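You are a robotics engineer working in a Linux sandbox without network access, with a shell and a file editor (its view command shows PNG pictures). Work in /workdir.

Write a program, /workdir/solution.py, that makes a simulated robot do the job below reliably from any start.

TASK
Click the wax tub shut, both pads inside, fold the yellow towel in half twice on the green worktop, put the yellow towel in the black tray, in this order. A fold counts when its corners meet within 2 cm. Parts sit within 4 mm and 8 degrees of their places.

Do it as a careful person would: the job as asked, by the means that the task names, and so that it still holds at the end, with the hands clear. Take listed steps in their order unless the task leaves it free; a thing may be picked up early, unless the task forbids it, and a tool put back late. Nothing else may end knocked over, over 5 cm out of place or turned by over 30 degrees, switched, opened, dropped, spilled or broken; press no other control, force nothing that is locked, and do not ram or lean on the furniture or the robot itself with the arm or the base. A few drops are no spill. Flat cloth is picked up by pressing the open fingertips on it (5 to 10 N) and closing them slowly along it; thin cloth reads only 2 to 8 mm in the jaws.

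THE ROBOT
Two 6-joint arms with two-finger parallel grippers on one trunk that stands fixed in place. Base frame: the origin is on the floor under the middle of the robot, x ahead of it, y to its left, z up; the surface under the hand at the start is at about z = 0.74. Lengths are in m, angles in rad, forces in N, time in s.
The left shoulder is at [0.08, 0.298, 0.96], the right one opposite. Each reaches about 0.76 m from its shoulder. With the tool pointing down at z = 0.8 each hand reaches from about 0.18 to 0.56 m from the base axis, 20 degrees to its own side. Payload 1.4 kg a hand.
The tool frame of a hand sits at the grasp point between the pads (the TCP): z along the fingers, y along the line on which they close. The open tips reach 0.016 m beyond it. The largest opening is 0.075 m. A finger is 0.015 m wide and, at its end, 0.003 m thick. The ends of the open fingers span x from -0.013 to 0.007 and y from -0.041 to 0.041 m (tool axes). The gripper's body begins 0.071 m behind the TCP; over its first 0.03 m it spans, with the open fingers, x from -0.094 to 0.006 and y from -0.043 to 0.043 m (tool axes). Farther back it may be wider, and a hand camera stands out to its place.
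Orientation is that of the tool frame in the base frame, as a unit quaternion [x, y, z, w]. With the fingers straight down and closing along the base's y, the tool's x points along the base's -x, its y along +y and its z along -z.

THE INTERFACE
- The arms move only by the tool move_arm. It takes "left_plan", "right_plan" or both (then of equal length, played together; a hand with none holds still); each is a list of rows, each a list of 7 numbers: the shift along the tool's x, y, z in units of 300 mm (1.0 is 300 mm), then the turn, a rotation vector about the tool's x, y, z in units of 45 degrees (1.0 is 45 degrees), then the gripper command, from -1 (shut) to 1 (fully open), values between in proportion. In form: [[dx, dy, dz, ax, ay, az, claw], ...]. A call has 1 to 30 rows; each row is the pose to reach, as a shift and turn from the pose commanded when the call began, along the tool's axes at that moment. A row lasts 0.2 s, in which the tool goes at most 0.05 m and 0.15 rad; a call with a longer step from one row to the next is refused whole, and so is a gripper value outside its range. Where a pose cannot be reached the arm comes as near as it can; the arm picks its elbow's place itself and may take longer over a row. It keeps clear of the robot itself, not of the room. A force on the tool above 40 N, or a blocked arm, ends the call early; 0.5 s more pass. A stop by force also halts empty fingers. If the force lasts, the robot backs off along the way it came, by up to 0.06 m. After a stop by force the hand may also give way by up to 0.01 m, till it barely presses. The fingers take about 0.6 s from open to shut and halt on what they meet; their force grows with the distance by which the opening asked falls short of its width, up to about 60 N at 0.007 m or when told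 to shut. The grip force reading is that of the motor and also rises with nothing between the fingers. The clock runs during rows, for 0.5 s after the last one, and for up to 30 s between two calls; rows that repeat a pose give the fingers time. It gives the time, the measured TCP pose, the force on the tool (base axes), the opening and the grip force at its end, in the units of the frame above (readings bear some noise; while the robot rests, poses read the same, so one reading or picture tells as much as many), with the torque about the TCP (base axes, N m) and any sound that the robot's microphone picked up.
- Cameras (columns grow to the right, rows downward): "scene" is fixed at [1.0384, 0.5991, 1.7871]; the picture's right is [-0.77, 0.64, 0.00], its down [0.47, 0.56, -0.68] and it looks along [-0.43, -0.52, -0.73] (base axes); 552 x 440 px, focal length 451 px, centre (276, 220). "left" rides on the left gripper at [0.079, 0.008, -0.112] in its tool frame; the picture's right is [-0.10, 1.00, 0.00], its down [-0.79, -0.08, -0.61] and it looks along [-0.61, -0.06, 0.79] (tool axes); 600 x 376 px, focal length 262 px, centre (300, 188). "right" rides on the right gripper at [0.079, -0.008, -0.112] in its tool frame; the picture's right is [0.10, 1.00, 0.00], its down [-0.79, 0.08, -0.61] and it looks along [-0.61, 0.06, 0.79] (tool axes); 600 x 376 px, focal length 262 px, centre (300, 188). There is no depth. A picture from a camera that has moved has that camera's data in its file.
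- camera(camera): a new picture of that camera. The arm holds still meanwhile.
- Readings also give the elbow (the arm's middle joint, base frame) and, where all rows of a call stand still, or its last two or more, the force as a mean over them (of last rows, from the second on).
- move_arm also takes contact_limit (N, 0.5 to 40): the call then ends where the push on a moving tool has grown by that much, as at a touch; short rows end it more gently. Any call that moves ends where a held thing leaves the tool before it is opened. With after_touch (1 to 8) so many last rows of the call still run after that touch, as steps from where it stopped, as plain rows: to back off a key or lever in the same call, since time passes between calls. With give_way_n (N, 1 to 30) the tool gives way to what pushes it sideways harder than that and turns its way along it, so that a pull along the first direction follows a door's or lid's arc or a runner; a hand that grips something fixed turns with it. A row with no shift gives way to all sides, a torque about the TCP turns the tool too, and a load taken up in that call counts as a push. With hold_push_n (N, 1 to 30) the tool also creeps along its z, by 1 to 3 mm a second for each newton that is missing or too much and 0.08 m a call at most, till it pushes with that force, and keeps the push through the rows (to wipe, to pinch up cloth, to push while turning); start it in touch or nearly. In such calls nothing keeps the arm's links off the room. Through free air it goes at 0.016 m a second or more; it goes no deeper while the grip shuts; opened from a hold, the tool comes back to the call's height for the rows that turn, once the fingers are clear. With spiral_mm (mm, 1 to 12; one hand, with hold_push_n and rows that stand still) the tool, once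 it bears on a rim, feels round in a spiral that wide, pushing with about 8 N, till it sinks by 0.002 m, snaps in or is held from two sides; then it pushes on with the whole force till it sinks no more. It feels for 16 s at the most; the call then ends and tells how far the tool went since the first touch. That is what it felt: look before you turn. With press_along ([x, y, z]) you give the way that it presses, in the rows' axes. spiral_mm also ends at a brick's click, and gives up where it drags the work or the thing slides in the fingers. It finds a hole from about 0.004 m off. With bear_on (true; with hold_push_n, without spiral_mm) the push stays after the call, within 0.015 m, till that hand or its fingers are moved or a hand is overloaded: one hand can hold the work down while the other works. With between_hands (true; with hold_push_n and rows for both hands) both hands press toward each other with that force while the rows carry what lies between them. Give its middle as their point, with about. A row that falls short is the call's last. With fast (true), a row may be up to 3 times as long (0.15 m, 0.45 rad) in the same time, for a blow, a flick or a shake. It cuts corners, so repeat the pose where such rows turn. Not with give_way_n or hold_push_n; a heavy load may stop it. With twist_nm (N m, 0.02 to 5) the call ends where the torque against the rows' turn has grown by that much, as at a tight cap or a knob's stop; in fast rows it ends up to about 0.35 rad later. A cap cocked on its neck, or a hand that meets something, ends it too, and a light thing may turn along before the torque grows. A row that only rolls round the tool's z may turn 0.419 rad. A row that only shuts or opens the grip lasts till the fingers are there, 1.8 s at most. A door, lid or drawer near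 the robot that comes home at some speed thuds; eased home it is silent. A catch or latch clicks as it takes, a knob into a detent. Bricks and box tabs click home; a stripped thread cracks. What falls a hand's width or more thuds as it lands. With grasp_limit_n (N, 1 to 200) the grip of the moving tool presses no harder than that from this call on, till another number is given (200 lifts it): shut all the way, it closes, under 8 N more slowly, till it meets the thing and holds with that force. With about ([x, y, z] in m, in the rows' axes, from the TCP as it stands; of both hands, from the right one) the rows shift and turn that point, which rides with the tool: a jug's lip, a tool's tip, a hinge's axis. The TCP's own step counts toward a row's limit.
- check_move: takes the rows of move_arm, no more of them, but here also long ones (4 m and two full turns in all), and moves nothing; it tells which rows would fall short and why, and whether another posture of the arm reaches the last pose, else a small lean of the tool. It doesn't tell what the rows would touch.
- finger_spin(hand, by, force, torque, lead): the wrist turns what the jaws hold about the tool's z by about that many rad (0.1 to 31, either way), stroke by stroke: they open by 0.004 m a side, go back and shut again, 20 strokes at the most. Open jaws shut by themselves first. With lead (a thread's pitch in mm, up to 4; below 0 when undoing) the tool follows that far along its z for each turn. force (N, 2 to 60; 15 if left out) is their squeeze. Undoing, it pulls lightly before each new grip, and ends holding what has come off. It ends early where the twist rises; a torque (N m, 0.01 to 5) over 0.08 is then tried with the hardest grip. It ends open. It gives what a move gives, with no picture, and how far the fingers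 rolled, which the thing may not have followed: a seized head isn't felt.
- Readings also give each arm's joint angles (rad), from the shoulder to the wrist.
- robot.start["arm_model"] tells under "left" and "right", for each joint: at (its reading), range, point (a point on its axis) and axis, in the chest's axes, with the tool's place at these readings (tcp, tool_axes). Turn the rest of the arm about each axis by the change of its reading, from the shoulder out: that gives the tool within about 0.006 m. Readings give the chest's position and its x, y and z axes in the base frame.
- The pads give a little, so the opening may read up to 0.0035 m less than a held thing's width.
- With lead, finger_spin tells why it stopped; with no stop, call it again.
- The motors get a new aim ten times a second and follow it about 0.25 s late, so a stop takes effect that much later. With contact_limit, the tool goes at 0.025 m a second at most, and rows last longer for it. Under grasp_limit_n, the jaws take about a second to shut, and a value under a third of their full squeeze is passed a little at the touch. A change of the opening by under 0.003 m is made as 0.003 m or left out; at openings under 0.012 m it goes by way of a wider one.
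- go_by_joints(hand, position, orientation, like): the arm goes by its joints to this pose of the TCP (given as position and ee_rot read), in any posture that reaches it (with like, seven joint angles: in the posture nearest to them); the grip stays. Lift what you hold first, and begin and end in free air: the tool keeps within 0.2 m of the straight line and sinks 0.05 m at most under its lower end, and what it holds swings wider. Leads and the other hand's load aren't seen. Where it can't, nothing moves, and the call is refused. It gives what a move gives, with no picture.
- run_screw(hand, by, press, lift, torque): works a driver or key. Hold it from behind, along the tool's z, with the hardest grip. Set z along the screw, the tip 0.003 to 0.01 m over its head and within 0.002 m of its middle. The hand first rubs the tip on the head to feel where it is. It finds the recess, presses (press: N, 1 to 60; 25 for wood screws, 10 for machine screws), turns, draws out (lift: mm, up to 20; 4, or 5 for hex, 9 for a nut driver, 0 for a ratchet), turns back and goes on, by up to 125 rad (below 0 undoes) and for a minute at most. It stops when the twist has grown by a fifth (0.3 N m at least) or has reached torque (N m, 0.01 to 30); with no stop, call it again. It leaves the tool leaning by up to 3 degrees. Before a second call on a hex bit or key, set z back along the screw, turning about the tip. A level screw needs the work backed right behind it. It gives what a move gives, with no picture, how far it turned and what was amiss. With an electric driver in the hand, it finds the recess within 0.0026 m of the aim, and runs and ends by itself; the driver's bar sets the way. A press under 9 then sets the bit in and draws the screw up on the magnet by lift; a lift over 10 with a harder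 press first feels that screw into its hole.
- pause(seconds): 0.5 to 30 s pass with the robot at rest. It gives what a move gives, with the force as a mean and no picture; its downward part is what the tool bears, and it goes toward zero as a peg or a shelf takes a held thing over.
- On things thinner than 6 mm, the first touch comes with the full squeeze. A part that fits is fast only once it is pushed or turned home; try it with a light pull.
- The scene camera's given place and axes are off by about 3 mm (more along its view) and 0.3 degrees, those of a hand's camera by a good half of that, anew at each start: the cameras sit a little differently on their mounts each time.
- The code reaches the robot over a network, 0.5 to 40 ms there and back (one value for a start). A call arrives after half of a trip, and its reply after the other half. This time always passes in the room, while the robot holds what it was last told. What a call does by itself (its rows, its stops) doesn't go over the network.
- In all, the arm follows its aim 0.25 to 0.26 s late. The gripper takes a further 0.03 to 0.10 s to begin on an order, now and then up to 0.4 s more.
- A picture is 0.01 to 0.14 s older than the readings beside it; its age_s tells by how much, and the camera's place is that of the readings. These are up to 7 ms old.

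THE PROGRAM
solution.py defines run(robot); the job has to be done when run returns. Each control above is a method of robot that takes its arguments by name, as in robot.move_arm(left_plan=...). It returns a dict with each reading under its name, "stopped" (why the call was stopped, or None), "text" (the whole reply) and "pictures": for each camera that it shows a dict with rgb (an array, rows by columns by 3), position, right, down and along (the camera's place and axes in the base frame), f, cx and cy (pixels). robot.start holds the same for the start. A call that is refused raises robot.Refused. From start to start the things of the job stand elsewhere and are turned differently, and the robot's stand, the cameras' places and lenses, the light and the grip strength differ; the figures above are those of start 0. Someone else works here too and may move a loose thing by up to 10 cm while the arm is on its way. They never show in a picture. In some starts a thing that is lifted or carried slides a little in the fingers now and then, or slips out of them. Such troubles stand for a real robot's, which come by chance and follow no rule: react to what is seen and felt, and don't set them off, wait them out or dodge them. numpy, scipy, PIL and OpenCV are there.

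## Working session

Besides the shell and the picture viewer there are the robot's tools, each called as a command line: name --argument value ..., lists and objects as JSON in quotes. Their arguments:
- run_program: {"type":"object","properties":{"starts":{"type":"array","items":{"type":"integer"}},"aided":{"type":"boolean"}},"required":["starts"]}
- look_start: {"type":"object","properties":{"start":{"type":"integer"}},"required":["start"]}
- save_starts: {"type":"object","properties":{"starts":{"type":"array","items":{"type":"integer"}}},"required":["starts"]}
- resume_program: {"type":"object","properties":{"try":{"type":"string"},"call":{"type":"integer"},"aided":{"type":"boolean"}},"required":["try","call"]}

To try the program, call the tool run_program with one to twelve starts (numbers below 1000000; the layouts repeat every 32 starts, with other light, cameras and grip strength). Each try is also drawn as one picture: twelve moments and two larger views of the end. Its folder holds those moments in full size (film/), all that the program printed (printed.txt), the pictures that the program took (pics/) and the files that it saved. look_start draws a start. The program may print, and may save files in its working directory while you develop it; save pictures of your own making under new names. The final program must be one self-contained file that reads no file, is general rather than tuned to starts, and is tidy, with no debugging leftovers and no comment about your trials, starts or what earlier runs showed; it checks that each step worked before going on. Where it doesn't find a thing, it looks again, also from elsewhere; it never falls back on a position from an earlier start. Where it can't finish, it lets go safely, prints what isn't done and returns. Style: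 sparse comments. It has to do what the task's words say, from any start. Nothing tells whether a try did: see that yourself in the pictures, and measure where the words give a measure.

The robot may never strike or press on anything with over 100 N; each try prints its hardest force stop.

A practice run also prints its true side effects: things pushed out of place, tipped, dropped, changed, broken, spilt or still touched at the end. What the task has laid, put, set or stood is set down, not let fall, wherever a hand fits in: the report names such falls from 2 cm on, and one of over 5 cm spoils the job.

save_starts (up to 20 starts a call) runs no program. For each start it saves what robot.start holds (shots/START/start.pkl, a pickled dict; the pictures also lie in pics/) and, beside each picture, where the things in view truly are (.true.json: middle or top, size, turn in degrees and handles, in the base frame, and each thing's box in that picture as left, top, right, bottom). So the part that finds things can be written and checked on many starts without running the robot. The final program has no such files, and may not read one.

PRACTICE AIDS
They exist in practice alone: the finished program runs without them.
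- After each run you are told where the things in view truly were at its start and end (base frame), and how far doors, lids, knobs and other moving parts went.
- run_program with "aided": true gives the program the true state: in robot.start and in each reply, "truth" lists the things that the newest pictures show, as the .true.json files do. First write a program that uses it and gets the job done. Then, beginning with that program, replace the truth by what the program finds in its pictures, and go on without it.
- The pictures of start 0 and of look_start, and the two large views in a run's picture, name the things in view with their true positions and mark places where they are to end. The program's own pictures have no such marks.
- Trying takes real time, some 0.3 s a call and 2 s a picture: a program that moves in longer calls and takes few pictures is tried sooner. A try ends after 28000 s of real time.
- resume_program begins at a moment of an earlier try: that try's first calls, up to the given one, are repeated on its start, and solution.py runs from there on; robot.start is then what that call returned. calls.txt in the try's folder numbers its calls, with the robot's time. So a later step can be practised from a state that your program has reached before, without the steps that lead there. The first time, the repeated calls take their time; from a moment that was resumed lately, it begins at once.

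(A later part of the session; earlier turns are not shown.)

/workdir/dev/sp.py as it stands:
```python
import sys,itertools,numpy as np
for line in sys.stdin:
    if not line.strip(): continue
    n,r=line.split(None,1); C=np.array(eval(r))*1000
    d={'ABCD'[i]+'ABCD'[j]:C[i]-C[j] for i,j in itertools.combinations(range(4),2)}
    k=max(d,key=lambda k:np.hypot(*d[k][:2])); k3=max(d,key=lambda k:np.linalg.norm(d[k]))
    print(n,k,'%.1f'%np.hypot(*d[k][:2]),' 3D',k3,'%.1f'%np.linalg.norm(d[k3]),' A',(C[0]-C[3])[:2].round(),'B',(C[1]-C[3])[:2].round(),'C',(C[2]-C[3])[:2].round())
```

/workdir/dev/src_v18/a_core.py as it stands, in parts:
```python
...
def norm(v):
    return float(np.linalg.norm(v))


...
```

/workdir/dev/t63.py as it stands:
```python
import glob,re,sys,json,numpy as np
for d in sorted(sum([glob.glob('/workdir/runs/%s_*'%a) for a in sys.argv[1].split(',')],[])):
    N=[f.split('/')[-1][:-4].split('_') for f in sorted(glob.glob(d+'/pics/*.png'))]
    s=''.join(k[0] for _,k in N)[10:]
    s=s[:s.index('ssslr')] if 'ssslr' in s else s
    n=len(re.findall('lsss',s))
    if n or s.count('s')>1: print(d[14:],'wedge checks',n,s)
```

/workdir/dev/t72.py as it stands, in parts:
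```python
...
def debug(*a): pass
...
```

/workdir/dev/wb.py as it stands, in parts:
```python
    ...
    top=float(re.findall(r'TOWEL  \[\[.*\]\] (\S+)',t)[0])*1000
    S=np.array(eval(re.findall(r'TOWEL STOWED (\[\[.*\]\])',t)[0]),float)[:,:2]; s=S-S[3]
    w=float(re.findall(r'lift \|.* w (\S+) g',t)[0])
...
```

```bash
cd /workdir; cat >> dev/v18.txt <<'E'
40024 [[0.49, -0.312, 0.752], [0.479, -0.301, 0.756], [0.485, -0.315, 0.764], [0.489, -0.316, 0.747]]
40025 [[0.489, -0.324, 0.752], [0.482, -0.306, 0.755], [0.486, -0.318, 0.762], [0.485, -0.324, 0.747]]
40026 [[0.481, -0.2, 0.752], [0.488, -0.207, 0.759], [0.489, -0.215, 0.766], [0.483, -0.203, 0.747]]
40027 [[0.485, -0.412, 0.752], [0.484, -0.406, 0.757], [0.487, -0.417, 0.765], [0.488, -0.412, 0.747]]
40028 [[0.476, -0.362, 0.752], [0.483, -0.35, 0.752], [0.488, -0.362, 0.762], [0.479, -0.364, 0.747]]
40029 [[0.434, -0.22, 0.752], [0.436, -0.208, 0.756], [0.442, -0.22, 0.763], [0.434, -0.221, 0.747]]
40030 [[0.481, -0.265, 0.752], [0.486, -0.256, 0.754], [0.488, -0.267, 0.765], [0.482, -0.266, 0.747]]
40031 [[0.594, -0.326, 0.752], [0.593, -0.314, 0.754], [0.597, -0.326, 0.765], [0.596, -0.323, 0.747]]
40032 [[0.54, -0.323, 0.752], [0.544, -0.311, 0.752], [0.549, -0.322, 0.764], [0.539, -0.322, 0.747]]
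40033 [[0.587, -0.265, 0.752], [0.583, -0.258, 0.757], [0.588, -0.273, 0.764], [0.588, -0.267, 0.747]]
40034 [[0.543, -0.312, 0.752], [0.539, -0.304, 0.754], [0.542, -0.318, 0.765], [0.539, -0.314, 0.747]]
40035 [[0.546, -0.41, 0.753], [0.535, -0.406, 0.757], [0.548, -0.418, 0.762], [0.546, -0.41, 0.747]]
E
python3 dev/sp.py < dev/v18.txt | tail -12; cat runs/194_*/printed.txt; python3 dev/t63.py 194
```

```text
40024 BD 18.0  3D BD 20.1  A [1. 4.] B [-10.  15.] C [-4.  1.]
40025 AB 19.3  3D BD 19.9  A [4. 0.] B [-3. 18.] C [1. 6.]
40026 AC 17.0  3D CD 23.3  A [-2.  3.] B [ 5. -4.] C [  6. -12.]
40027 BC 11.4  3D CD 18.7  A [-3.  0.] B [-4.  6.] C [-1. -5.]
40028 BD 14.6  3D CD 17.6  A [-3.  2.] B [ 4. 14.] C [9. 2.]
40029 BC 13.4  3D CD 17.9  A [0. 1.] B [ 2. 13.] C [8. 1.]
40030 BC 11.2  3D CD 19.0  A [-1.  1.] B [ 4. 10.] C [ 6. -1.]
40031 BC 12.6  3D CD 18.3  A [-2. -3.] B [-3.  9.] C [ 1. -3.]
40032 AB 12.6  3D CD 19.7  A [ 1. -1.] B [ 5. 11.] C [10.  0.]
40033 BC 15.8  3D CD 18.0  A [-1.  2.] B [-5.  9.] C [ 0. -6.]
40034 BC 14.3  3D CD 18.7  A [4. 2.] B [ 0. 10.] C [ 3. -4.]
40035 BC 17.7  3D BC 18.4  A [0. 0.] B [-11.   4.] C [ 2. -8.]
194_start40026 wedge checks 0 lrllllllllllllllsslllllllllllllllll
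194_start40027 wedge checks 0 lrlllllsslllllllllllllllllllllllll
194_start40031 wedge checks 0 lrllllllllllllllsslllllllllllllllll
194_start40034 wedge checks 0 lrlllllllllllllsslllllllllllllllll
```

```bash
cd /workdir; for f in runs/1[0-9][0-9]_*/debug.txt; do grep -h "AGAIN\|Again" $f | sed 's/^ *[0-9.]* *//' ; done | sort | uniq -c | sort -rn | head -30; echo; ls -d runs/1[0-9][0-9]_*/debug.txt | wc -l; grep -l "towel has slipped\|layer has slipped" runs/1[0-9][0-9]_*/debug.txt; echo; for f in runs/1[0-9][0-9]_*/printed.txt; do [ -s $f ] && echo "$f: $(head -c 200 $f | tr '\n' '|')"; done | tail -30; echo; grep -il "leaves\|left the\|slipped\|lost" runs/19[134]_*/calls.txt; head -5 runs/194_start40035/calls.txt
```

```text
     96 AGAIN the jaws hold too few layers
     43 AGAIN the pad needs another grip
     30 AGAIN next
     19 AGAIN the lid doesn't snap on
     17 AGAIN the pad has moved
     14 AGAIN the towel lies too close to the tray
     13 AGAIN the lid needs another grip
     11 AGAIN the lid has slipped
      9 AGAIN the pad is out of reach
      6 AGAIN the pad has slipped
      5 AGAIN the lid has moved
      4 AGAIN forced room
      3 AGAIN the lid is out of reach
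      2 AGAIN the tub isn't where it was seen
      2 AGAIN the towel has slipped
      1 raise Again(f"the {kind} has slipped")
      1 raise Again("a place is out of reach")
      1 AGAIN the tub keeps moving
      1 AGAIN the tub bars the way to the lid
      1 <run_path>.Again: the pad has slipped
      1 <run_path>.Again: a place is out of reach

433
runs/105_start310/debug.txt
runs/119_start402/debug.txt

runs/175_start640/printed.txt: tub done|
runs/175_start641/printed.txt: tub done|
runs/175_start642/printed.txt: tub done|
runs/175_start643/printed.txt: tub done|
runs/175_start644/printed.txt: tub done|
runs/175_start645/printed.txt: tub done|
runs/176_start1174/printed.txt: Not done: laying the towel in the tray (the towel doesn't lie inside the tray).|
runs/179_start1189/printed.txt: Not done: shutting the tub on both pads, the first fold, the second fold, laying the towel in the tray, getting it wholly inside (the lid is out of reach).|
runs/180_start1189/printed.txt: tub done|
runs/180_start649/printed.txt: tub done|
runs/180_start650/printed.txt: tub done|
runs/180_start655/printed.txt: tub done|
runs/180_start659/printed.txt: tub done|
runs/180_start666/printed.txt: tub done|
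runs/181_start1189/printed.txt: tub done|
runs/182_start677/printed.txt: tub done|
runs/182_start681/printed.txt: tub done|
runs/182_start682/printed.txt: tub done|
runs/185_start1016/printed.txt: tub done|
runs/185_start1018/printed.txt: tub done|
runs/185_start1139/printed.txt: tub done|
runs/185_start1142/printed.txt: tub done|
runs/185_start376/printed.txt: tub done|
runs/185_start433/printed.txt: tub done|
runs/185_start690/printed.txt: tub done|
runs/185_start691/printed.txt: tub done|
runs/185_start692/printed.txt: tub done|
runs/185_start693/printed.txt: tub done|
runs/185_start721/printed.txt: tub done|
runs/185_start753/printed.txt: tub done|

1 0.0 s camera
2 0.1 s camera
3 0.1 s camera
4 2.3 s move_arm
5 3.5 s pause
```

run_program --starts '[77028,77029,77030,77031,77032,77033,77034,77035,77036,77037,77038,77039]'

```text
start 77028: the program ran to its end; ended at 330 s after 287 calls; force stops 0; side effects: none; picture: runs/195_start77028/film.png
truly, at the start (base frame, m): wax tub middle [0.419, 0.174, 0.772], turned 169.0 degrees; wax pad middle [0.602, 0.212, 0.748], turned 180.0 degrees; wax pad middle [0.515, 0.113, 0.748], turned 36.0 degrees; tub lid middle [0.298, 0.3, 0.747], turned 16.0 degrees; yellow towel middle [0.476, -0.146, 0.744], its own corners [[0.281, 0.003, 0.744], [0.318, -0.339, 0.743], [0.673, -0.303, 0.745], [0.632, 0.05, 0.744]], 98% lying open; green worktop top [0.602, -0.15, 0.74], turned -90.0 degrees; black tray top [0.46, -0.5, 0.744], turned -90.0 degrees
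truly, at the end (base frame, m): wax tub middle [0.375, 0.107, 0.772], turned 169.0 degrees; tub lid middle [0.375, 0.107, 0.799], turned -15.0 degrees; yellow towel middle [0.46, -0.509, 0.756], its own corners [[0.534, -0.411, 0.753], [0.525, -0.405, 0.758], [0.534, -0.42, 0.765], [0.536, -0.411, 0.747]], 26% lying open; green worktop top [0.602, -0.15, 0.74], turned -90.0 degrees; black tray top [0.46, -0.5, 0.744], turned -90.0 degrees; black tray middle [0.46, -0.5, 0.76], turned -90.0 degrees

start 77029: the program ran to its end; ended at 364 s after 330 calls; force stops 0; side effects: none; picture: runs/195_start77029/film.png
truly, at the start (base frame, m): wax tub middle [0.343, 0.304, 0.772], turned -173.0 degrees; wax pad middle [0.528, 0.32, 0.748], turned 60.0 degrees; wax pad middle [0.434, 0.446, 0.748], turned -103.0 degrees; tub lid middle [0.209, 0.316, 0.747], turned -86.0 degrees; yellow towel middle [0.45, 0.013, 0.744], its own corners [[0.25, 0.155, 0.744], [0.299, -0.185, 0.743], [0.652, -0.137, 0.745], [0.599, 0.214, 0.744]], 98% lying open; green worktop top [0.502, 0.0, 0.74], turned -90.0 degrees; black tray top [0.36, -0.35, 0.744], turned -90.0 degrees; black tray middle [0.36, -0.35, 0.76], turned -90.0 degrees
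truly, at the end (base frame, m): wax tub middle [0.341, 0.305, 0.772], turned -174.0 degrees; tub lid middle [0.341, 0.305, 0.799], turned 29.0 degrees; yellow towel middle [0.368, -0.366, 0.757], its own corners [[0.445, -0.277, 0.752], [0.438, -0.259, 0.752], [0.44, -0.271, 0.762], [0.439, -0.273, 0.748]], 26% lying open; green worktop top [0.502, 0.0, 0.74], turned -90.0 degrees; black tray top [0.36, -0.35, 0.744], turned -90.0 degrees; black tray middle [0.36, -0.35, 0.76], turned -90.0 degrees

start 77030: the program ran to its end; ended at 350 s after 302 calls; force stops 0; side effects: none; picture: runs/195_start77030/film.png
truly, at the start (base frame, m): wax tub middle [0.393, 0.368, 0.772], turned -162.0 degrees; wax pad middle [0.691, 0.274, 0.748], turned 167.0 degrees; wax pad middle [0.41, 0.271, 0.748], turned 81.0 degrees; tub lid middle [0.443, 0.183, 0.747], turned 58.0 degrees; yellow towel middle [0.58, -0.044, 0.744], its own corners [[0.381, 0.1, 0.744], [0.426, -0.241, 0.743], [0.781, -0.197, 0.745], [0.731, 0.156, 0.744]], 98% lying open; green worktop top [0.652, -0.05, 0.74], turned -90.0 degrees; black tray top [0.51, -0.4, 0.744], turned -90.0 degrees
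truly, at the end (base frame, m): wax tub middle [0.393, 0.368, 0.772], turned -162.0 degrees; tub lid middle [0.393, 0.368, 0.799], turned 87.0 degrees; yellow towel middle [0.512, -0.399, 0.756], its own corners [[0.589, -0.303, 0.752], [0.584, -0.298, 0.756], [0.587, -0.311, 0.764], [0.588, -0.305, 0.747]], 26% lying open; green worktop top [0.652, -0.05, 0.74], turned -90.0 degrees; black tray top [0.51, -0.4, 0.744], turned -90.0 degrees; black tray middle [0.51, -0.4, 0.76], turned -90.0 degrees

start 77031: the program ran to its end; ended at 313 s after 271 calls; force stops 0; side effects: none; picture: runs/195_start77031/film.png
truly, at the start (base frame, m): wax tub middle [0.348, 0.074, 0.772], turned -9.0 degrees; wax pad middle [0.602, 0.16, 0.748], turned -11.0 degrees; wax pad middle [0.492, 0.323, 0.748], turned -154.0 degrees; tub lid middle [0.326, 0.177, 0.747], turned -41.0 degrees; yellow towel middle [0.472, -0.128, 0.744], its own corners [[0.272, 0.014, 0.744], [0.32, -0.326, 0.743], [0.674, -0.278, 0.745], [0.621, 0.073, 0.744]], 98% lying open; green worktop top [0.602, -0.15, 0.74], turned -90.0 degrees; black tray top [0.46, -0.5, 0.744], turned -90.0 degrees
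truly, at the end (base frame, m): wax tub middle [0.348, 0.074, 0.772], turned -9.0 degrees; tub lid middle [0.348, 0.074, 0.799], turned -94.0 degrees; yellow towel middle [0.461, -0.502, 0.756], its own corners [[0.532, -0.404, 0.753], [0.526, -0.397, 0.753], [0.532, -0.411, 0.765], [0.532, -0.403, 0.747]], 26% lying open; green worktop top [0.602, -0.15, 0.74], turned -90.0 degrees; black tray top [0.46, -0.5, 0.744], turned -90.0 degrees; black tray middle [0.46, -0.5, 0.76], turned -90.0 degrees

start 77032: the program ran to its end; ended at 324 s after 275 calls; force stops 0; side effects: none; picture: runs/195_start77032/film.png
truly, at the start (base frame, m): wax tub middle [0.557, 0.339, 0.772], turned 72.0 degrees; wax pad middle [0.404, 0.113, 0.748], turned 67.0 degrees; wax pad middle [0.491, 0.164, 0.748], turned -9.0 degrees; tub lid middle [0.35, 0.249, 0.747], turned 66.0 degrees; yellow towel middle [0.513, -0.146, 0.744], its own corners [[0.32, 0.005, 0.744], [0.352, -0.336, 0.743], [0.708, -0.306, 0.745], [0.672, 0.048, 0.744]], 97% lying open; green worktop top [0.602, -0.15, 0.74], turned -90.0 degrees; black tray top [0.46, -0.5, 0.744], turned -90.0 degrees; red tray middle [0.36, 0.76, 0.753], turned -90.0 degrees
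truly, at the end (base frame, m): wax tub middle [0.524, 0.377, 0.772], turned 72.0 degrees; tub lid middle [0.524, 0.377, 0.799], turned 168.0 degrees; yellow towel middle [0.466, -0.505, 0.756], its own corners [[0.545, -0.413, 0.753], [0.54, -0.406, 0.756], [0.547, -0.42, 0.764], [0.544, -0.414, 0.747]], 26% lying open; green worktop top [0.602, -0.15, 0.74], turned -90.0 degrees; black tray top [0.46, -0.5, 0.744], turned -90.0 degrees; black tray middle [0.46, -0.5, 0.76], turned -90.0 degrees; red tray middle [0.36, 0.76, 0.753], turned -90.0 degrees

start 77033: the program ran to its end; ended at 302 s after 329 calls; force stops 0; side effects: none; picture: runs/195_start77033/film.png
truly, at the start (base frame, m): wax tub middle [0.337, 0.311, 0.772], turned 58.0 degrees; wax pad middle [0.194, 0.422, 0.748], turned -1.0 degrees; wax pad middle [0.479, 0.297, 0.748], turned -117.0 degrees; tub lid middle [0.306, 0.437, 0.747], turned -92.0 degrees; yellow towel middle [0.501, 0.014, 0.744], its own corners [[0.3, 0.155, 0.744], [0.351, -0.185, 0.743], [0.704, -0.135, 0.745], [0.649, 0.216, 0.744]], 97% lying open; green worktop top [0.502, 0.0, 0.74], turned -90.0 degrees; black tray top [0.36, -0.35, 0.744], turned -90.0 degrees; black tray middle [0.36, -0.35, 0.76], turned -90.0 degrees
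truly, at the end (base frame, m): wax tub middle [0.337, 0.31, 0.772], turned 58.0 degrees; tub lid middle [0.337, 0.31, 0.799], turned -121.0 degrees; yellow towel middle [0.356, -0.35, 0.756], its own corners [[0.433, -0.253, 0.752], [0.427, -0.248, 0.757], [0.432, -0.26, 0.764], [0.431, -0.255, 0.747]], 26% lying open; green worktop top [0.502, 0.0, 0.74], turned -90.0 degrees; black tray top [0.36, -0.35, 0.744], turned -90.0 degrees; black tray middle [0.36, -0.35, 0.76], turned -90.0 degrees

start 77034: the program ran to its end; ended at 306 s after 297 calls; force stops 0; side effects: none; picture: runs/195_start77034/film.png
truly, at the start (base frame, m): wax tub middle [0.26, 0.135, 0.772], turned 89.0 degrees; wax pad middle [0.366, 0.168, 0.748], turned 50.0 degrees; wax pad middle [0.507, 0.201, 0.748], turned -69.0 degrees; tub lid middle [0.209, 0.361, 0.747], turned -91.0 degrees; yellow towel middle [0.499, -0.065, 0.744], its own corners [[0.315, 0.097, 0.744], [0.327, -0.246, 0.743], [0.684, -0.236, 0.745], [0.669, 0.119, 0.744]], 98% lying open; green worktop top [0.502, -0.1, 0.74], turned -90.0 degrees; black tray top [0.36, -0.45, 0.744], turned -90.0 degrees; black tray middle [0.36, -0.45, 0.76], turned -90.0 degrees
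truly, at the end (base frame, m): wax tub middle [0.259, 0.135, 0.772], turned 89.0 degrees; tub lid middle [0.259, 0.135, 0.799], turned -153.0 degrees; yellow towel middle [0.364, -0.461, 0.756], its own corners [[0.445, -0.374, 0.752], [0.445, -0.363, 0.754], [0.447, -0.378, 0.765], [0.446, -0.372, 0.747]], 26% lying open; green worktop top [0.502, -0.1, 0.74], turned -90.0 degrees; black tray top [0.36, -0.45, 0.744], turned -90.0 degrees; black tray middle [0.36, -0.45, 0.76], turned -90.0 degrees

start 77035: the program ran to its end; ended at 304 s after 278 calls; force stops 0; side effects: none; picture: runs/195_start77035/film.png
truly, at the start (base frame, m): wax tub middle [0.314, 0.168, 0.772], turned -32.0 degrees; wax pad middle [0.527, 0.285, 0.748], turned -125.0 degrees; wax pad middle [0.435, 0.248, 0.748], turned 85.0 degrees; tub lid middle [0.469, 0.447, 0.747], turned 31.0 degrees; yellow towel middle [0.502, -0.023, 0.744], its own corners [[0.306, 0.124, 0.744], [0.345, -0.217, 0.743], [0.7, -0.179, 0.745], [0.656, 0.174, 0.744]], 98% lying open; green worktop top [0.552, -0.05, 0.74], turned -90.0 degrees; black tray top [0.41, -0.4, 0.744], turned -90.0 degrees; black tray middle [0.41, -0.4, 0.76], turned -90.0 degrees
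truly, at the end (base frame, m): wax tub middle [0.316, 0.167, 0.772], turned -32.0 degrees; tub lid middle [0.316, 0.167, 0.799], turned -17.0 degrees; yellow towel middle [0.417, -0.41, 0.756], its own corners [[0.489, -0.312, 0.751], [0.495, -0.314, 0.754], [0.496, -0.323, 0.766], [0.492, -0.316, 0.747]], 26% lying open; green worktop top [0.552, -0.05, 0.74], turned -90.0 degrees; black tray top [0.41, -0.4, 0.744], turned -90.0 degrees; black tray middle [0.41, -0.4, 0.76], turned -90.0 degrees

start 77036: the program ran to its end; ended at 287 s after 269 calls; force stops 0; side effects: none; picture: runs/195_start77036/film.png
truly, at the start (base frame, m): wax tub middle [0.291, 0.423, 0.772], turned 179.0 degrees; wax pad middle [0.339, 0.567, 0.748], turned 116.0 degrees; wax pad middle [0.33, 0.327, 0.748], turned -132.0 degrees; tub lid middle [0.546, 0.355, 0.747], turned 164.0 degrees; yellow towel middle [0.479, 0.054, 0.744], its own corners [[0.289, 0.209, 0.744], [0.315, -0.134, 0.743], [0.671, -0.109, 0.745], [0.641, 0.245, 0.744]], 98% lying open; green worktop top [0.552, 0.05, 0.74], turned -90.0 degrees; black tray top [0.41, -0.3, 0.744], turned -90.0 degrees; black tray middle [0.41, -0.3, 0.76], turned -90.0 degrees
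truly, at the end (base frame, m): wax tub middle [0.291, 0.424, 0.772], turned 178.0 degrees; tub lid middle [0.291, 0.424, 0.799], turned 86.0 degrees; yellow towel middle [0.408, -0.305, 0.756], its own corners [[0.483, -0.208, 0.752], [0.482, -0.205, 0.758], [0.486, -0.218, 0.765], [0.482, -0.208, 0.747]], 26% lying open; green worktop top [0.552, 0.05, 0.74], turned -90.0 degrees; black tray top [0.41, -0.3, 0.744], turned -90.0 degrees; black tray middle [0.41, -0.3, 0.76], turned -90.0 degrees

start 77037: the program ran to its end; ended at 323 s after 312 calls; force stops 0; side effects: none; picture: runs/195_start77037/film.png
truly, at the start (base frame, m): wax tub middle [0.321, 0.298, 0.772], turned 103.0 degrees; wax pad middle [0.533, 0.477, 0.748], turned 91.0 degrees; wax pad middle [0.515, 0.34, 0.748], turned 45.0 degrees; tub lid middle [0.343, 0.492, 0.747], turned -7.0 degrees; yellow towel middle [0.552, 0.073, 0.744], its own corners [[0.38, 0.248, 0.744], [0.368, -0.095, 0.743], [0.725, -0.111, 0.745], [0.734, 0.245, 0.744]], 98% lying open; green worktop top [0.602, 0.05, 0.74], turned -90.0 degrees; black tray top [0.46, -0.3, 0.744], turned -90.0 degrees; black tray middle [0.46, -0.3, 0.76], turned -90.0 degrees
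truly, at the end (base frame, m): wax tub middle [0.32, 0.299, 0.772], turned 103.0 degrees; tub lid middle [0.32, 0.299, 0.799], turned -42.0 degrees; yellow towel middle [0.456, -0.307, 0.756], its own corners [[0.535, -0.217, 0.752], [0.536, -0.21, 0.756], [0.541, -0.224, 0.764], [0.536, -0.221, 0.747]], 27% lying open; green worktop top [0.602, 0.05, 0.74], turned -90.0 degrees; black tray top [0.46, -0.3, 0.744], turned -90.0 degrees; black tray middle [0.46, -0.3, 0.76], turned -90.0 degrees

start 77038: the program ran to its end; ended at 279 s after 246 calls; force stops 0; side effects: none; picture: runs/195_start77038/film.png
truly, at the start (base frame, m): wax tub middle [0.494, 0.206, 0.772], turned 133.0 degrees; wax pad middle [0.29, 0.193, 0.748], turned 155.0 degrees; wax pad middle [0.461, 0.355, 0.748], turned -132.0 degrees; tub lid middle [0.321, 0.313, 0.747], turned 43.0 degrees; yellow towel middle [0.458, -0.081, 0.744], its own corners [[0.256, 0.057, 0.744], [0.31, -0.281, 0.743], [0.663, -0.228, 0.745], [0.604, 0.123, 0.744]], 98% lying open; green worktop top [0.552, -0.1, 0.74], turned -90.0 degrees; black tray top [0.41, -0.45, 0.744], turned -90.0 degrees
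truly, at the end (base frame, m): wax tub middle [0.495, 0.206, 0.772], turned 135.0 degrees; tub lid middle [0.495, 0.206, 0.799], turned 108.0 degrees; yellow towel middle [0.414, -0.458, 0.756], its own corners [[0.488, -0.365, 0.752], [0.492, -0.36, 0.755], [0.499, -0.377, 0.765], [0.49, -0.366, 0.747]], 27% lying open; green worktop top [0.552, -0.1, 0.74], turned -90.0 degrees; black tray top [0.41, -0.45, 0.744], turned -90.0 degrees; black tray middle [0.41, -0.45, 0.76], turned -90.0 degrees

start 77039: the program ran to its end; ended at 284 s after 282 calls; force stops 0; side effects: none; picture: runs/195_start77039/film.png
truly, at the start (base frame, m): wax tub middle [0.274, 0.189, 0.772], turned -72.0 degrees; wax pad middle [0.563, 0.268, 0.748], turned 122.0 degrees; wax pad middle [0.241, 0.109, 0.748], turned -9.0 degrees; tub lid middle [0.316, 0.079, 0.747], turned -176.0 degrees; yellow towel middle [0.492, -0.143, 0.744], its own corners [[0.287, -0.008, 0.744], [0.347, -0.346, 0.743], [0.699, -0.286, 0.745], [0.634, 0.064, 0.744]], 98% lying open; green worktop top [0.502, -0.15, 0.74], turned -90.0 degrees; black tray top [0.36, -0.5, 0.744], turned -90.0 degrees; black tray middle [0.36, -0.5, 0.76], turned -90.0 degrees
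truly, at the end (base frame, m): wax tub middle [0.272, 0.189, 0.772], turned -72.0 degrees; tub lid middle [0.272, 0.189, 0.799], turned -162.0 degrees; yellow towel middle [0.363, -0.51, 0.756], its own corners [[0.444, -0.427, 0.752], [0.443, -0.415, 0.748], [0.448, -0.422, 0.764], [0.441, -0.424, 0.747]], 26% lying open; green worktop top [0.502, -0.15, 0.74], turned -90.0 degrees; black tray top [0.36, -0.5, 0.744], turned -90.0 degrees; black tray middle [0.36, -0.5, 0.76], turned -90.0 degrees; red tray middle [0.26, 0.76, 0.753], turned -90.0 degrees
```

```bash
cd /workdir; cat >> dev/v18.txt <<'E'
77028 [[0.534, -0.411, 0.753], [0.525, -0.405, 0.758], [0.534, -0.42, 0.765], [0.536, -0.411, 0.747]]
77029 [[0.445, -0.277, 0.752], [0.438, -0.259, 0.752], [0.44, -0.271, 0.762], [0.439, -0.273, 0.748]]
77030 [[0.589, -0.303, 0.752], [0.584, -0.298, 0.756], [0.587, -0.311, 0.764], [0.588, -0.305, 0.747]]
77031 [[0.532, -0.404, 0.753], [0.526, -0.397, 0.753], [0.532, -0.411, 0.765], [0.532, -0.403, 0.747]]
77032 [[0.545, -0.413, 0.753], [0.54, -0.406, 0.756], [0.547, -0.42, 0.764], [0.544, -0.414, 0.747]]
77033 [[0.433, -0.253, 0.752], [0.427, -0.248, 0.757], [0.432, -0.26, 0.764], [0.431, -0.255, 0.747]]
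77034 [[0.445, -0.374, 0.752], [0.445, -0.363, 0.754], [0.447, -0.378, 0.765], [0.446, -0.372, 0.747]]
77035 [[0.489, -0.312, 0.751], [0.495, -0.314, 0.754], [0.496, -0.323, 0.766], [0.492, -0.316, 0.747]]
77036 [[0.483, -0.208, 0.752], [0.482, -0.205, 0.758], [0.486, -0.218, 0.765], [0.482, -0.208, 0.747]]
77037 [[0.535, -0.217, 0.752], [0.536, -0.21, 0.756], [0.541, -0.224, 0.764], [0.536, -0.221, 0.747]]
77038 [[0.488, -0.365, 0.752], [0.492, -0.36, 0.755], [0.499, -0.377, 0.765], [0.49, -0.366, 0.747]]
77039 [[0.444, -0.427, 0.752], [0.443, -0.415, 0.748], [0.448, -0.422, 0.764], [0.441, -0.424, 0.747]]
E
python3 dev/sp.py < dev/v18.txt | tail -12; cat runs/195_*/printed.txt; python3 dev/t63.py 195; cat dev/moved.py
```

```text
77028 BC 17.5  3D CD 20.2  A [-2.  0.] B [-11.   6.] C [-2. -9.]
77029 AB 19.3  3D AB 19.3  A [ 6. -4.] B [-1. 14.] C [1. 2.]
77030 BC 13.3  3D CD 18.1  A [1. 2.] B [-4.  7.] C [-1. -6.]
77031 BC 15.2  3D CD 19.7  A [ 0. -1.] B [-6.  6.] C [ 0. -8.]
77032 BC 15.7  3D CD 18.3  A [1. 1.] B [-4.  8.] C [ 3. -6.]
77033 BC 13.0  3D CD 17.7  A [2. 2.] B [-4.  7.] C [ 1. -5.]
77034 BC 15.1  3D CD 19.0  A [-1. -2.] B [-1.  9.] C [ 1. -6.]
77035 AC 13.0  3D CD 20.6  A [-3.  4.] B [3. 2.] C [ 4. -7.]
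77036 BC 13.6  3D CD 21.0  A [1. 0.] B [0. 3.] C [  4. -10.]
77037 BC 14.9  3D CD 18.0  A [-1.  4.] B [ 0. 11.] C [ 5. -3.]
77038 BC 18.4  3D CD 22.9  A [-2.  1.] B [2. 6.] C [  9. -11.]
77039 AB 12.0  3D CD 18.5  A [ 3. -3.] B [2. 9.] C [7. 2.]
195_start77028 wedge checks 0 lrlslllllllllllllsslllllllllllllllll
195_start77029 wedge checks 0 lrlllllllllllslllllsslllllllllllllsslllllllll
195_start77030 wedge checks 0 lrlllllllllllllssllllllsllllllllllllllllllll
195_start77031 wedge checks 0 lrlllllsslllllllllllllllllllllllll
195_start77032 wedge checks 0 lrlsllllllllllllllllllllllssllllllllll
195_start77033 wedge checks 0 lrlllllllllllslllllsslllllllllllllllll
195_start77034 wedge checks 0 lrlllllllllllllllllllllsslllllllll
195_start77037 wedge checks 0 lrlllllllllllslllllsslllllllllllllllll
import sys, glob, json, re
import numpy as np
from PIL import Image, ImageDraw
sys.path.insert(0, '/workdir/dev')
import importlib.util
spec = importlib.util.spec_from_file_location('S', '/workdir/dev/final_v14.py'); S = importlib.util.module_from_spec(spec); spec.loader.exec_module(S)
for d in sys.argv[1:]:
    print(d)
    for f in sorted(glob.glob('/workdir/runs/%s/pics/*_scene.png' % d))[:int(__import__("os").environ.get("N",14))]:
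        j = json.load(open(f[:-4] + '.json')) if glob.glob(f[:-4] + '.json') else j
        pic = {k: (np.array(v) if isinstance(v, list) else v) for k, v in j.items()}
        pic['rgb'] = np.array(Image.open(f).convert('RGB'))
        try:
            v = S.View(pic)
            print('  ', f.split('/')[-1], [(k, [np.round(x[:2], 3).tolist() for x in S.find_round(v, k, S.TABLE)]) for k in S.KINDS])
        except Exception as e: print(f, e, j.keys()); break
```

View /workdir/runs/195_start77028/film.png

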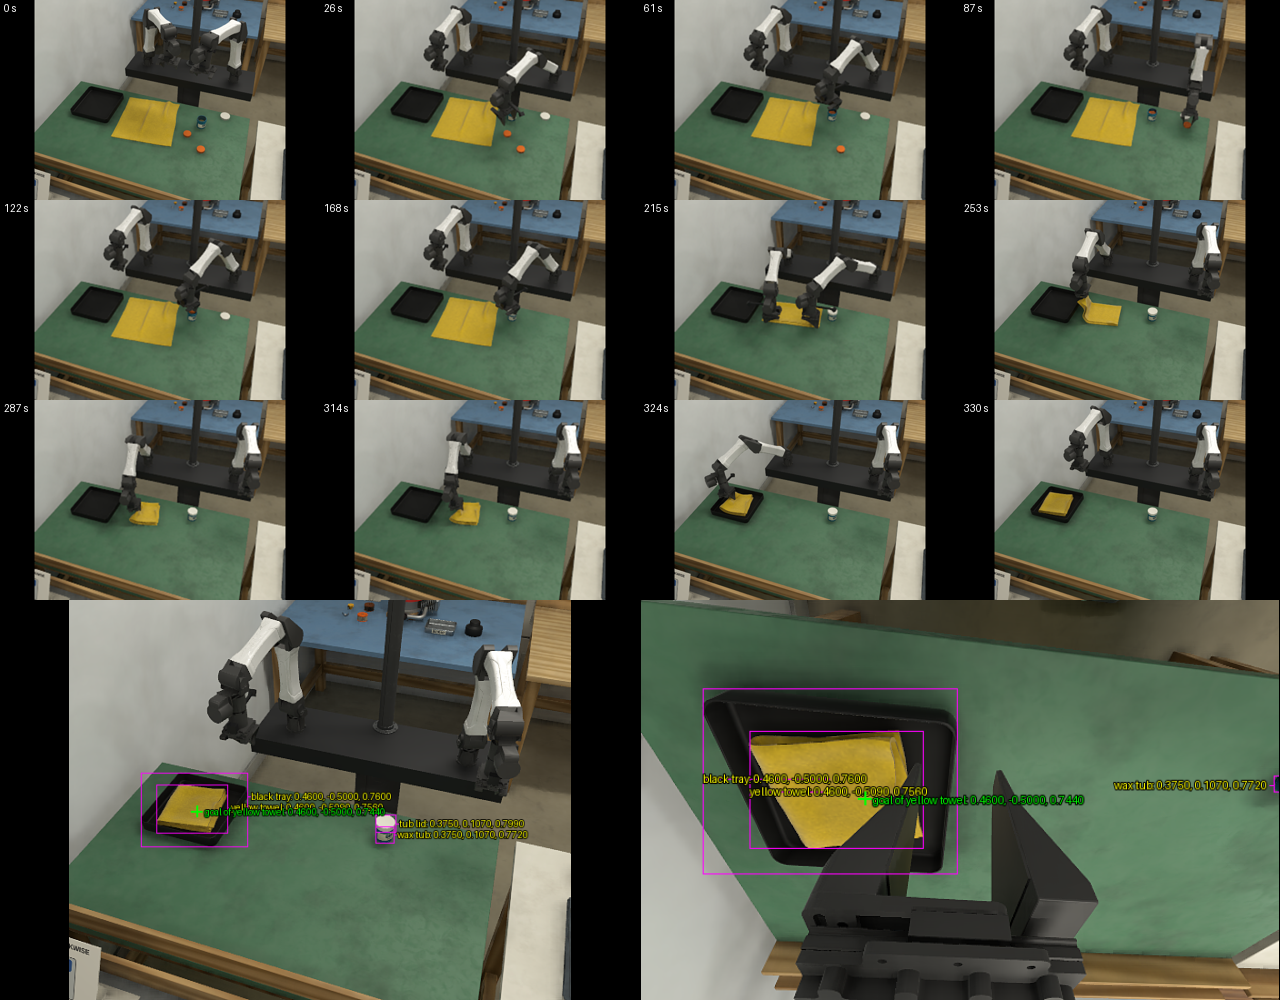

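```bash
cd /workdir; N=3 python3 dev/moved.py 191_start1222 195_start77028 195_start77032; for d in 191_start1222 195_start77028 195_start77032; do ls runs/$d/pics | grep png | head -18 | tr '\n' ' '; echo; sed -n 1,34p runs/$d/calls.txt | tr '\n' ';'; echo; done; grep -h -i "thud\|fell\|drop\|slip\|stop" runs/19[1345]_*/calls.txt | head
```

```text
191_start1222
   000_scene.png [('pad', [[0.695, 0.272], [0.414, 0.271]]), ('lid', [[0.446, 0.183]]), ('tub', [[0.395, 0.367]])]
   001_scene.png [('pad', [[0.695, 0.272], [0.414, 0.271]]), ('lid', [[0.446, 0.183]]), ('tub', [[0.395, 0.367]])]
   023_scene.png [('pad', [[0.695, 0.272]]), ('lid', [[0.446, 0.183]]), ('tub', [[0.487, 0.333]])]
195_start77028
   000_scene.png [('pad', [[0.514, 0.112], [0.601, 0.211]]), ('lid', [[0.284, 0.298]]), ('tub', [[0.421, 0.173]])]
   001_scene.png [('pad', [[0.514, 0.112], [0.601, 0.211]]), ('lid', [[0.284, 0.298]]), ('tub', [[0.421, 0.173]])]
   023_scene.png [('pad', [[0.514, 0.112], [0.591, 0.21]]), ('lid', [[0.283, 0.298]]), ('tub', [[0.363, 0.1]])]
195_start77032
   000_scene.png [('pad', [[0.4, 0.114], [0.488, 0.165]]), ('lid', [[0.345, 0.251]]), ('tub', [[0.557, 0.339]])]
   001_scene.png [('pad', [[0.488, 0.165], [0.4, 0.114]]), ('lid', [[0.345, 0.251]]), ('tub', [[0.557, 0.339]])]
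   023_scene.png [('pad', [[0.4, 0.114], [0.488, 0.165]]), ('lid', [[0.345, 0.251]]), ('tub', [[0.519, 0.38]])]
000_left.png 000_right.png 000_scene.png 001_scene.png 002_left.png 003_right.png 006_left.png 007_right.png 011_left.png 012_right.png 016_left.png 017_right.png 022_left.png 023_scene.png 026_left.png 030_left.png 033_left.png 037_left.png 
1 0.0 s camera;2 0.1 s camera;3 0.1 s camera;4 2.1 s move_arm;5 3.3 s pause;6 3.3 s camera;7 3.4 s camera;8 5.7 s move_arm;9 6.9 s pause;10 6.9 s camera;11 7.0 s camera;12 10.1 s move_arm;13 11.3 s pause;14 11.3 s camera;15 11.4 s camera;16 16.4 s move_arm;17 19.3 s move_arm;18 20.5 s pause;19 20.5 s camera;20 20.6 s camera;21 22.3 s move_arm;22 23.5 s pause;23 23.5 s camera;24 26.6 s move_arm;25 27.8 s pause;26 27.8 s camera;27 29.2 s move_arm;28 30.4 s pause;29 30.4 s camera;30 31.8 s move_arm;31 33.0 s pause;32 33.0 s camera;33 34.9 s move_arm;34 36.0 s move_arm;
000_left.png 000_right.png 000_scene.png 001_scene.png 002_left.png 003_right.png 006_left.png 007_right.png 011_left.png 012_right.png 016_left.png 017_right.png 022_left.png 023_scene.png 026_left.png 030_left.png 033_left.png 037_left.png 
1 0.0 s camera;2 0.1 s camera;3 0.1 s camera;4 2.2 s move_arm;5 3.5 s pause;6 3.5 s camera;7 3.5 s camera;8 5.8 s move_arm;9 7.0 s pause;10 7.0 s camera;11 7.0 s camera;12 10.4 s move_arm;13 11.6 s pause;14 11.6 s camera;15 11.6 s camera;16 15.6 s move_arm;17 18.2 s move_arm;18 19.4 s pause;19 19.4 s camera;20 19.5 s camera;21 21.1 s move_arm;22 22.3 s pause;23 22.3 s camera;24 25.9 s move_arm;25 27.1 s pause;26 27.1 s camera;27 28.5 s move_arm;28 29.7 s pause;29 29.7 s camera;30 30.9 s move_arm;31 32.1 s pause;32 32.1 s camera;33 33.9 s move_arm;34 35.3 s move_arm;
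000_left.png 000_right.png 000_scene.png 001_scene.png 002_left.png 003_right.png 006_left.png 007_right.png 011_left.png 012_right.png 016_left.png 017_right.png 022_left.png 023_scene.png 026_left.png 030_left.png 033_left.png 037_left.png 
1 0.1 s camera;2 0.1 s camera;3 0.1 s camera;4 3.3 s move_arm;5 4.6 s pause;6 4.6 s camera;7 4.6 s camera;8 7.3 s move_arm;9 8.5 s pause;10 8.6 s camera;11 8.6 s camera;12 12.0 s move_arm;13 13.2 s pause;14 13.2 s camera;15 13.3 s camera;16 17.2 s move_arm;17 21.3 s move_arm;18 22.6 s pause;19 22.6 s camera;20 22.7 s camera;21 24.2 s move_arm;22 25.4 s pause;23 25.4 s camera;24 28.6 s move_arm;25 29.8 s pause;26 29.8 s camera;27 31.3 s move_arm;28 32.5 s pause;29 32.5 s camera;30 33.9 s move_arm;31 35.1 s pause;32 35.2 s camera;33 37.0 s move_arm;34 38.1 s move_arm;
```

```bash
cd /workdir; cat > dev/t102.py <<'E'
import numpy as np,itertools,glob,re
S=[np.array(eval(l.split(None,1)[1]))*1000 for l in open('dev/v18.txt') if l.strip()]
for d in glob.glob('runs/190_*'):
    S.append(np.array(eval(re.findall(r'TOWEL STOWED (\[\[.*\]\])',open(d+'/debug.txt').read())[-1]),float))
S=np.array(S); S=S-S[:,3:]
print(len(S)); print(S.mean(0).round(1)); print(S.std(0).round(1))
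X=S[:,:3].reshape(len(S),-1); print(np.corrcoef(X.T).round(1))
rng=np.random.default_rng(0)
G=rng.multivariate_normal(X.mean(0),np.cov(X.T),40000).reshape(-1,3,3); G=np.concatenate([G,np.zeros((len(G),1,3))],1)
K=np.repeat(S,500,0); K=K+rng.normal(0,0.8,K.shape)*[1,1,0.3]
def rate(Z,dx,dy,ax=0):
    Z=Z.copy(); Z[:,1:3,0]+=dx; Z[:,1:3,1]+=dy; Z[:,1,0]+=ax; Z[:,2,2]-=0.13*dy
    D=np.array([Z[:,i]-Z[:,j] for i,j in itertools.combinations(range(4),2)])
    return 100*np.mean(np.linalg.norm(D[...,:2],axis=2).max(0)>20),100*np.mean(np.linalg.norm(D,axis=2).max(0)>20)
for dx in (-3,-2,-1,0,1):
    print(dx,' | '.join('dy%+d G %.1f %4.1f K %.1f %4.1f'%(dy,*rate(G,dx,dy),*rate(K,dx,dy)) for dy in (-1,0,1,2,3)))
E
python3 dev/t102.py
```

```text
60
[[ 0.1  0.9  5.2]
 [-1.9  9.   7.8]
 [ 2.9 -4.  17.1]
 [ 0.   0.   0. ]]
[[1.9 2.4 0.5]
 [4.3 4.2 2.3]
 [3.9 5.1 1.2]
 [0.  0.  0. ]]
[[ 1.  -0.3  0.   0.   0.2 -0.2  0.   0.1 -0.2]
 [-0.3  1.  -0.3  0.   0.2  0.3 -0.3  0.2  0.2]
 [ 0.  -0.3  1.  -0.4 -0.3  0.1 -0.  -0.4 -0. ]
 [ 0.   0.  -0.4  1.  -0.1 -0.3  0.8  0.   0.1]
 [ 0.2  0.2 -0.3 -0.1  1.  -0.5 -0.3  0.9 -0.4]
 [-0.2  0.3  0.1 -0.3 -0.5  1.  -0.2 -0.6  0.2]
 [ 0.  -0.3 -0.   0.8 -0.3 -0.2  1.  -0.3 -0.2]
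 [ 0.1  0.2 -0.4  0.   0.9 -0.6 -0.3  1.  -0.3]
 [-0.2  0.2 -0.   0.1 -0.4  0.2 -0.2 -0.3  1. ]]
-3 dy-1 G 4.5 34.9 K 4.7 33.7 | dy+0 G 5.4 30.9 K 7.0 30.5 | dy+1 G 6.7 28.4 K 9.0 28.4 | dy+2 G 8.8 27.6 K 10.5 27.4 | dy+3 G 11.8 28.4 K 12.0 28.2
-2 dy-1 G 4.1 34.4 K 3.8 31.7 | dy+0 G 4.7 30.3 K 5.7 29.0 | dy+1 G 5.9 27.5 K 8.1 27.3 | dy+2 G 7.7 26.4 K 10.0 26.1 | dy+3 G 10.4 26.9 K 11.5 27.1
-1 dy-1 G 3.8 34.8 K 3.3 31.1 | dy+0 G 4.2 30.5 K 4.7 28.3 | dy+1 G 5.2 27.4 K 7.1 27.0 | dy+2 G 6.9 26.0 K 9.3 26.2 | dy+3 G 9.3 26.3 K 11.2 26.7
0 dy-1 G 3.7 36.1 K 3.4 32.0 | dy+0 G 4.0 31.6 K 4.2 28.9 | dy+1 G 4.9 28.3 K 6.3 27.6 | dy+2 G 6.3 26.6 K 8.7 26.9 | dy+3 G 8.6 26.5 K 10.8 27.3
1 dy-1 G 3.8 38.1 K 3.9 34.3 | dy+0 G 3.9 33.6 K 4.1 30.7 | dy+1 G 4.6 30.1 K 5.7 29.3 | dy+2 G 5.9 28.2 K 8.1 28.8 | dy+3 G 8.0 27.9 K 10.4 29.3
```

```bash
cd /workdir; cmp solution.py dev/final_v18.py && cmp solution.py runs/195_start77039/solution.py && echo "final file = last tried file"; python3 -m py_compile solution.py; python3 dev/sp.py < dev/v18.txt | awk '{n++; if($3>20)h++; if($6>20)t++} END{print n" tries, over 20 mm in the plane: "h", in 3D: "t}'; python3 dev/sp.py < dev/v18.txt | tail -10 | awk '{printf "%s:%s/%s ",$1,$3,$6}'
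```

```text
final file = last tried file
48 tries, over 20 mm in the plane: 1, in 3D: 12
77030:13.3/18.1 77031:15.2/19.7 77032:15.7/18.3 77033:13.0/17.7 77034:15.1/19.0 77035:13.0/20.6 77036:13.6/21.0 77037:14.9/18.0 77038:18.4/22.9 77039:12.0/18.5 
```

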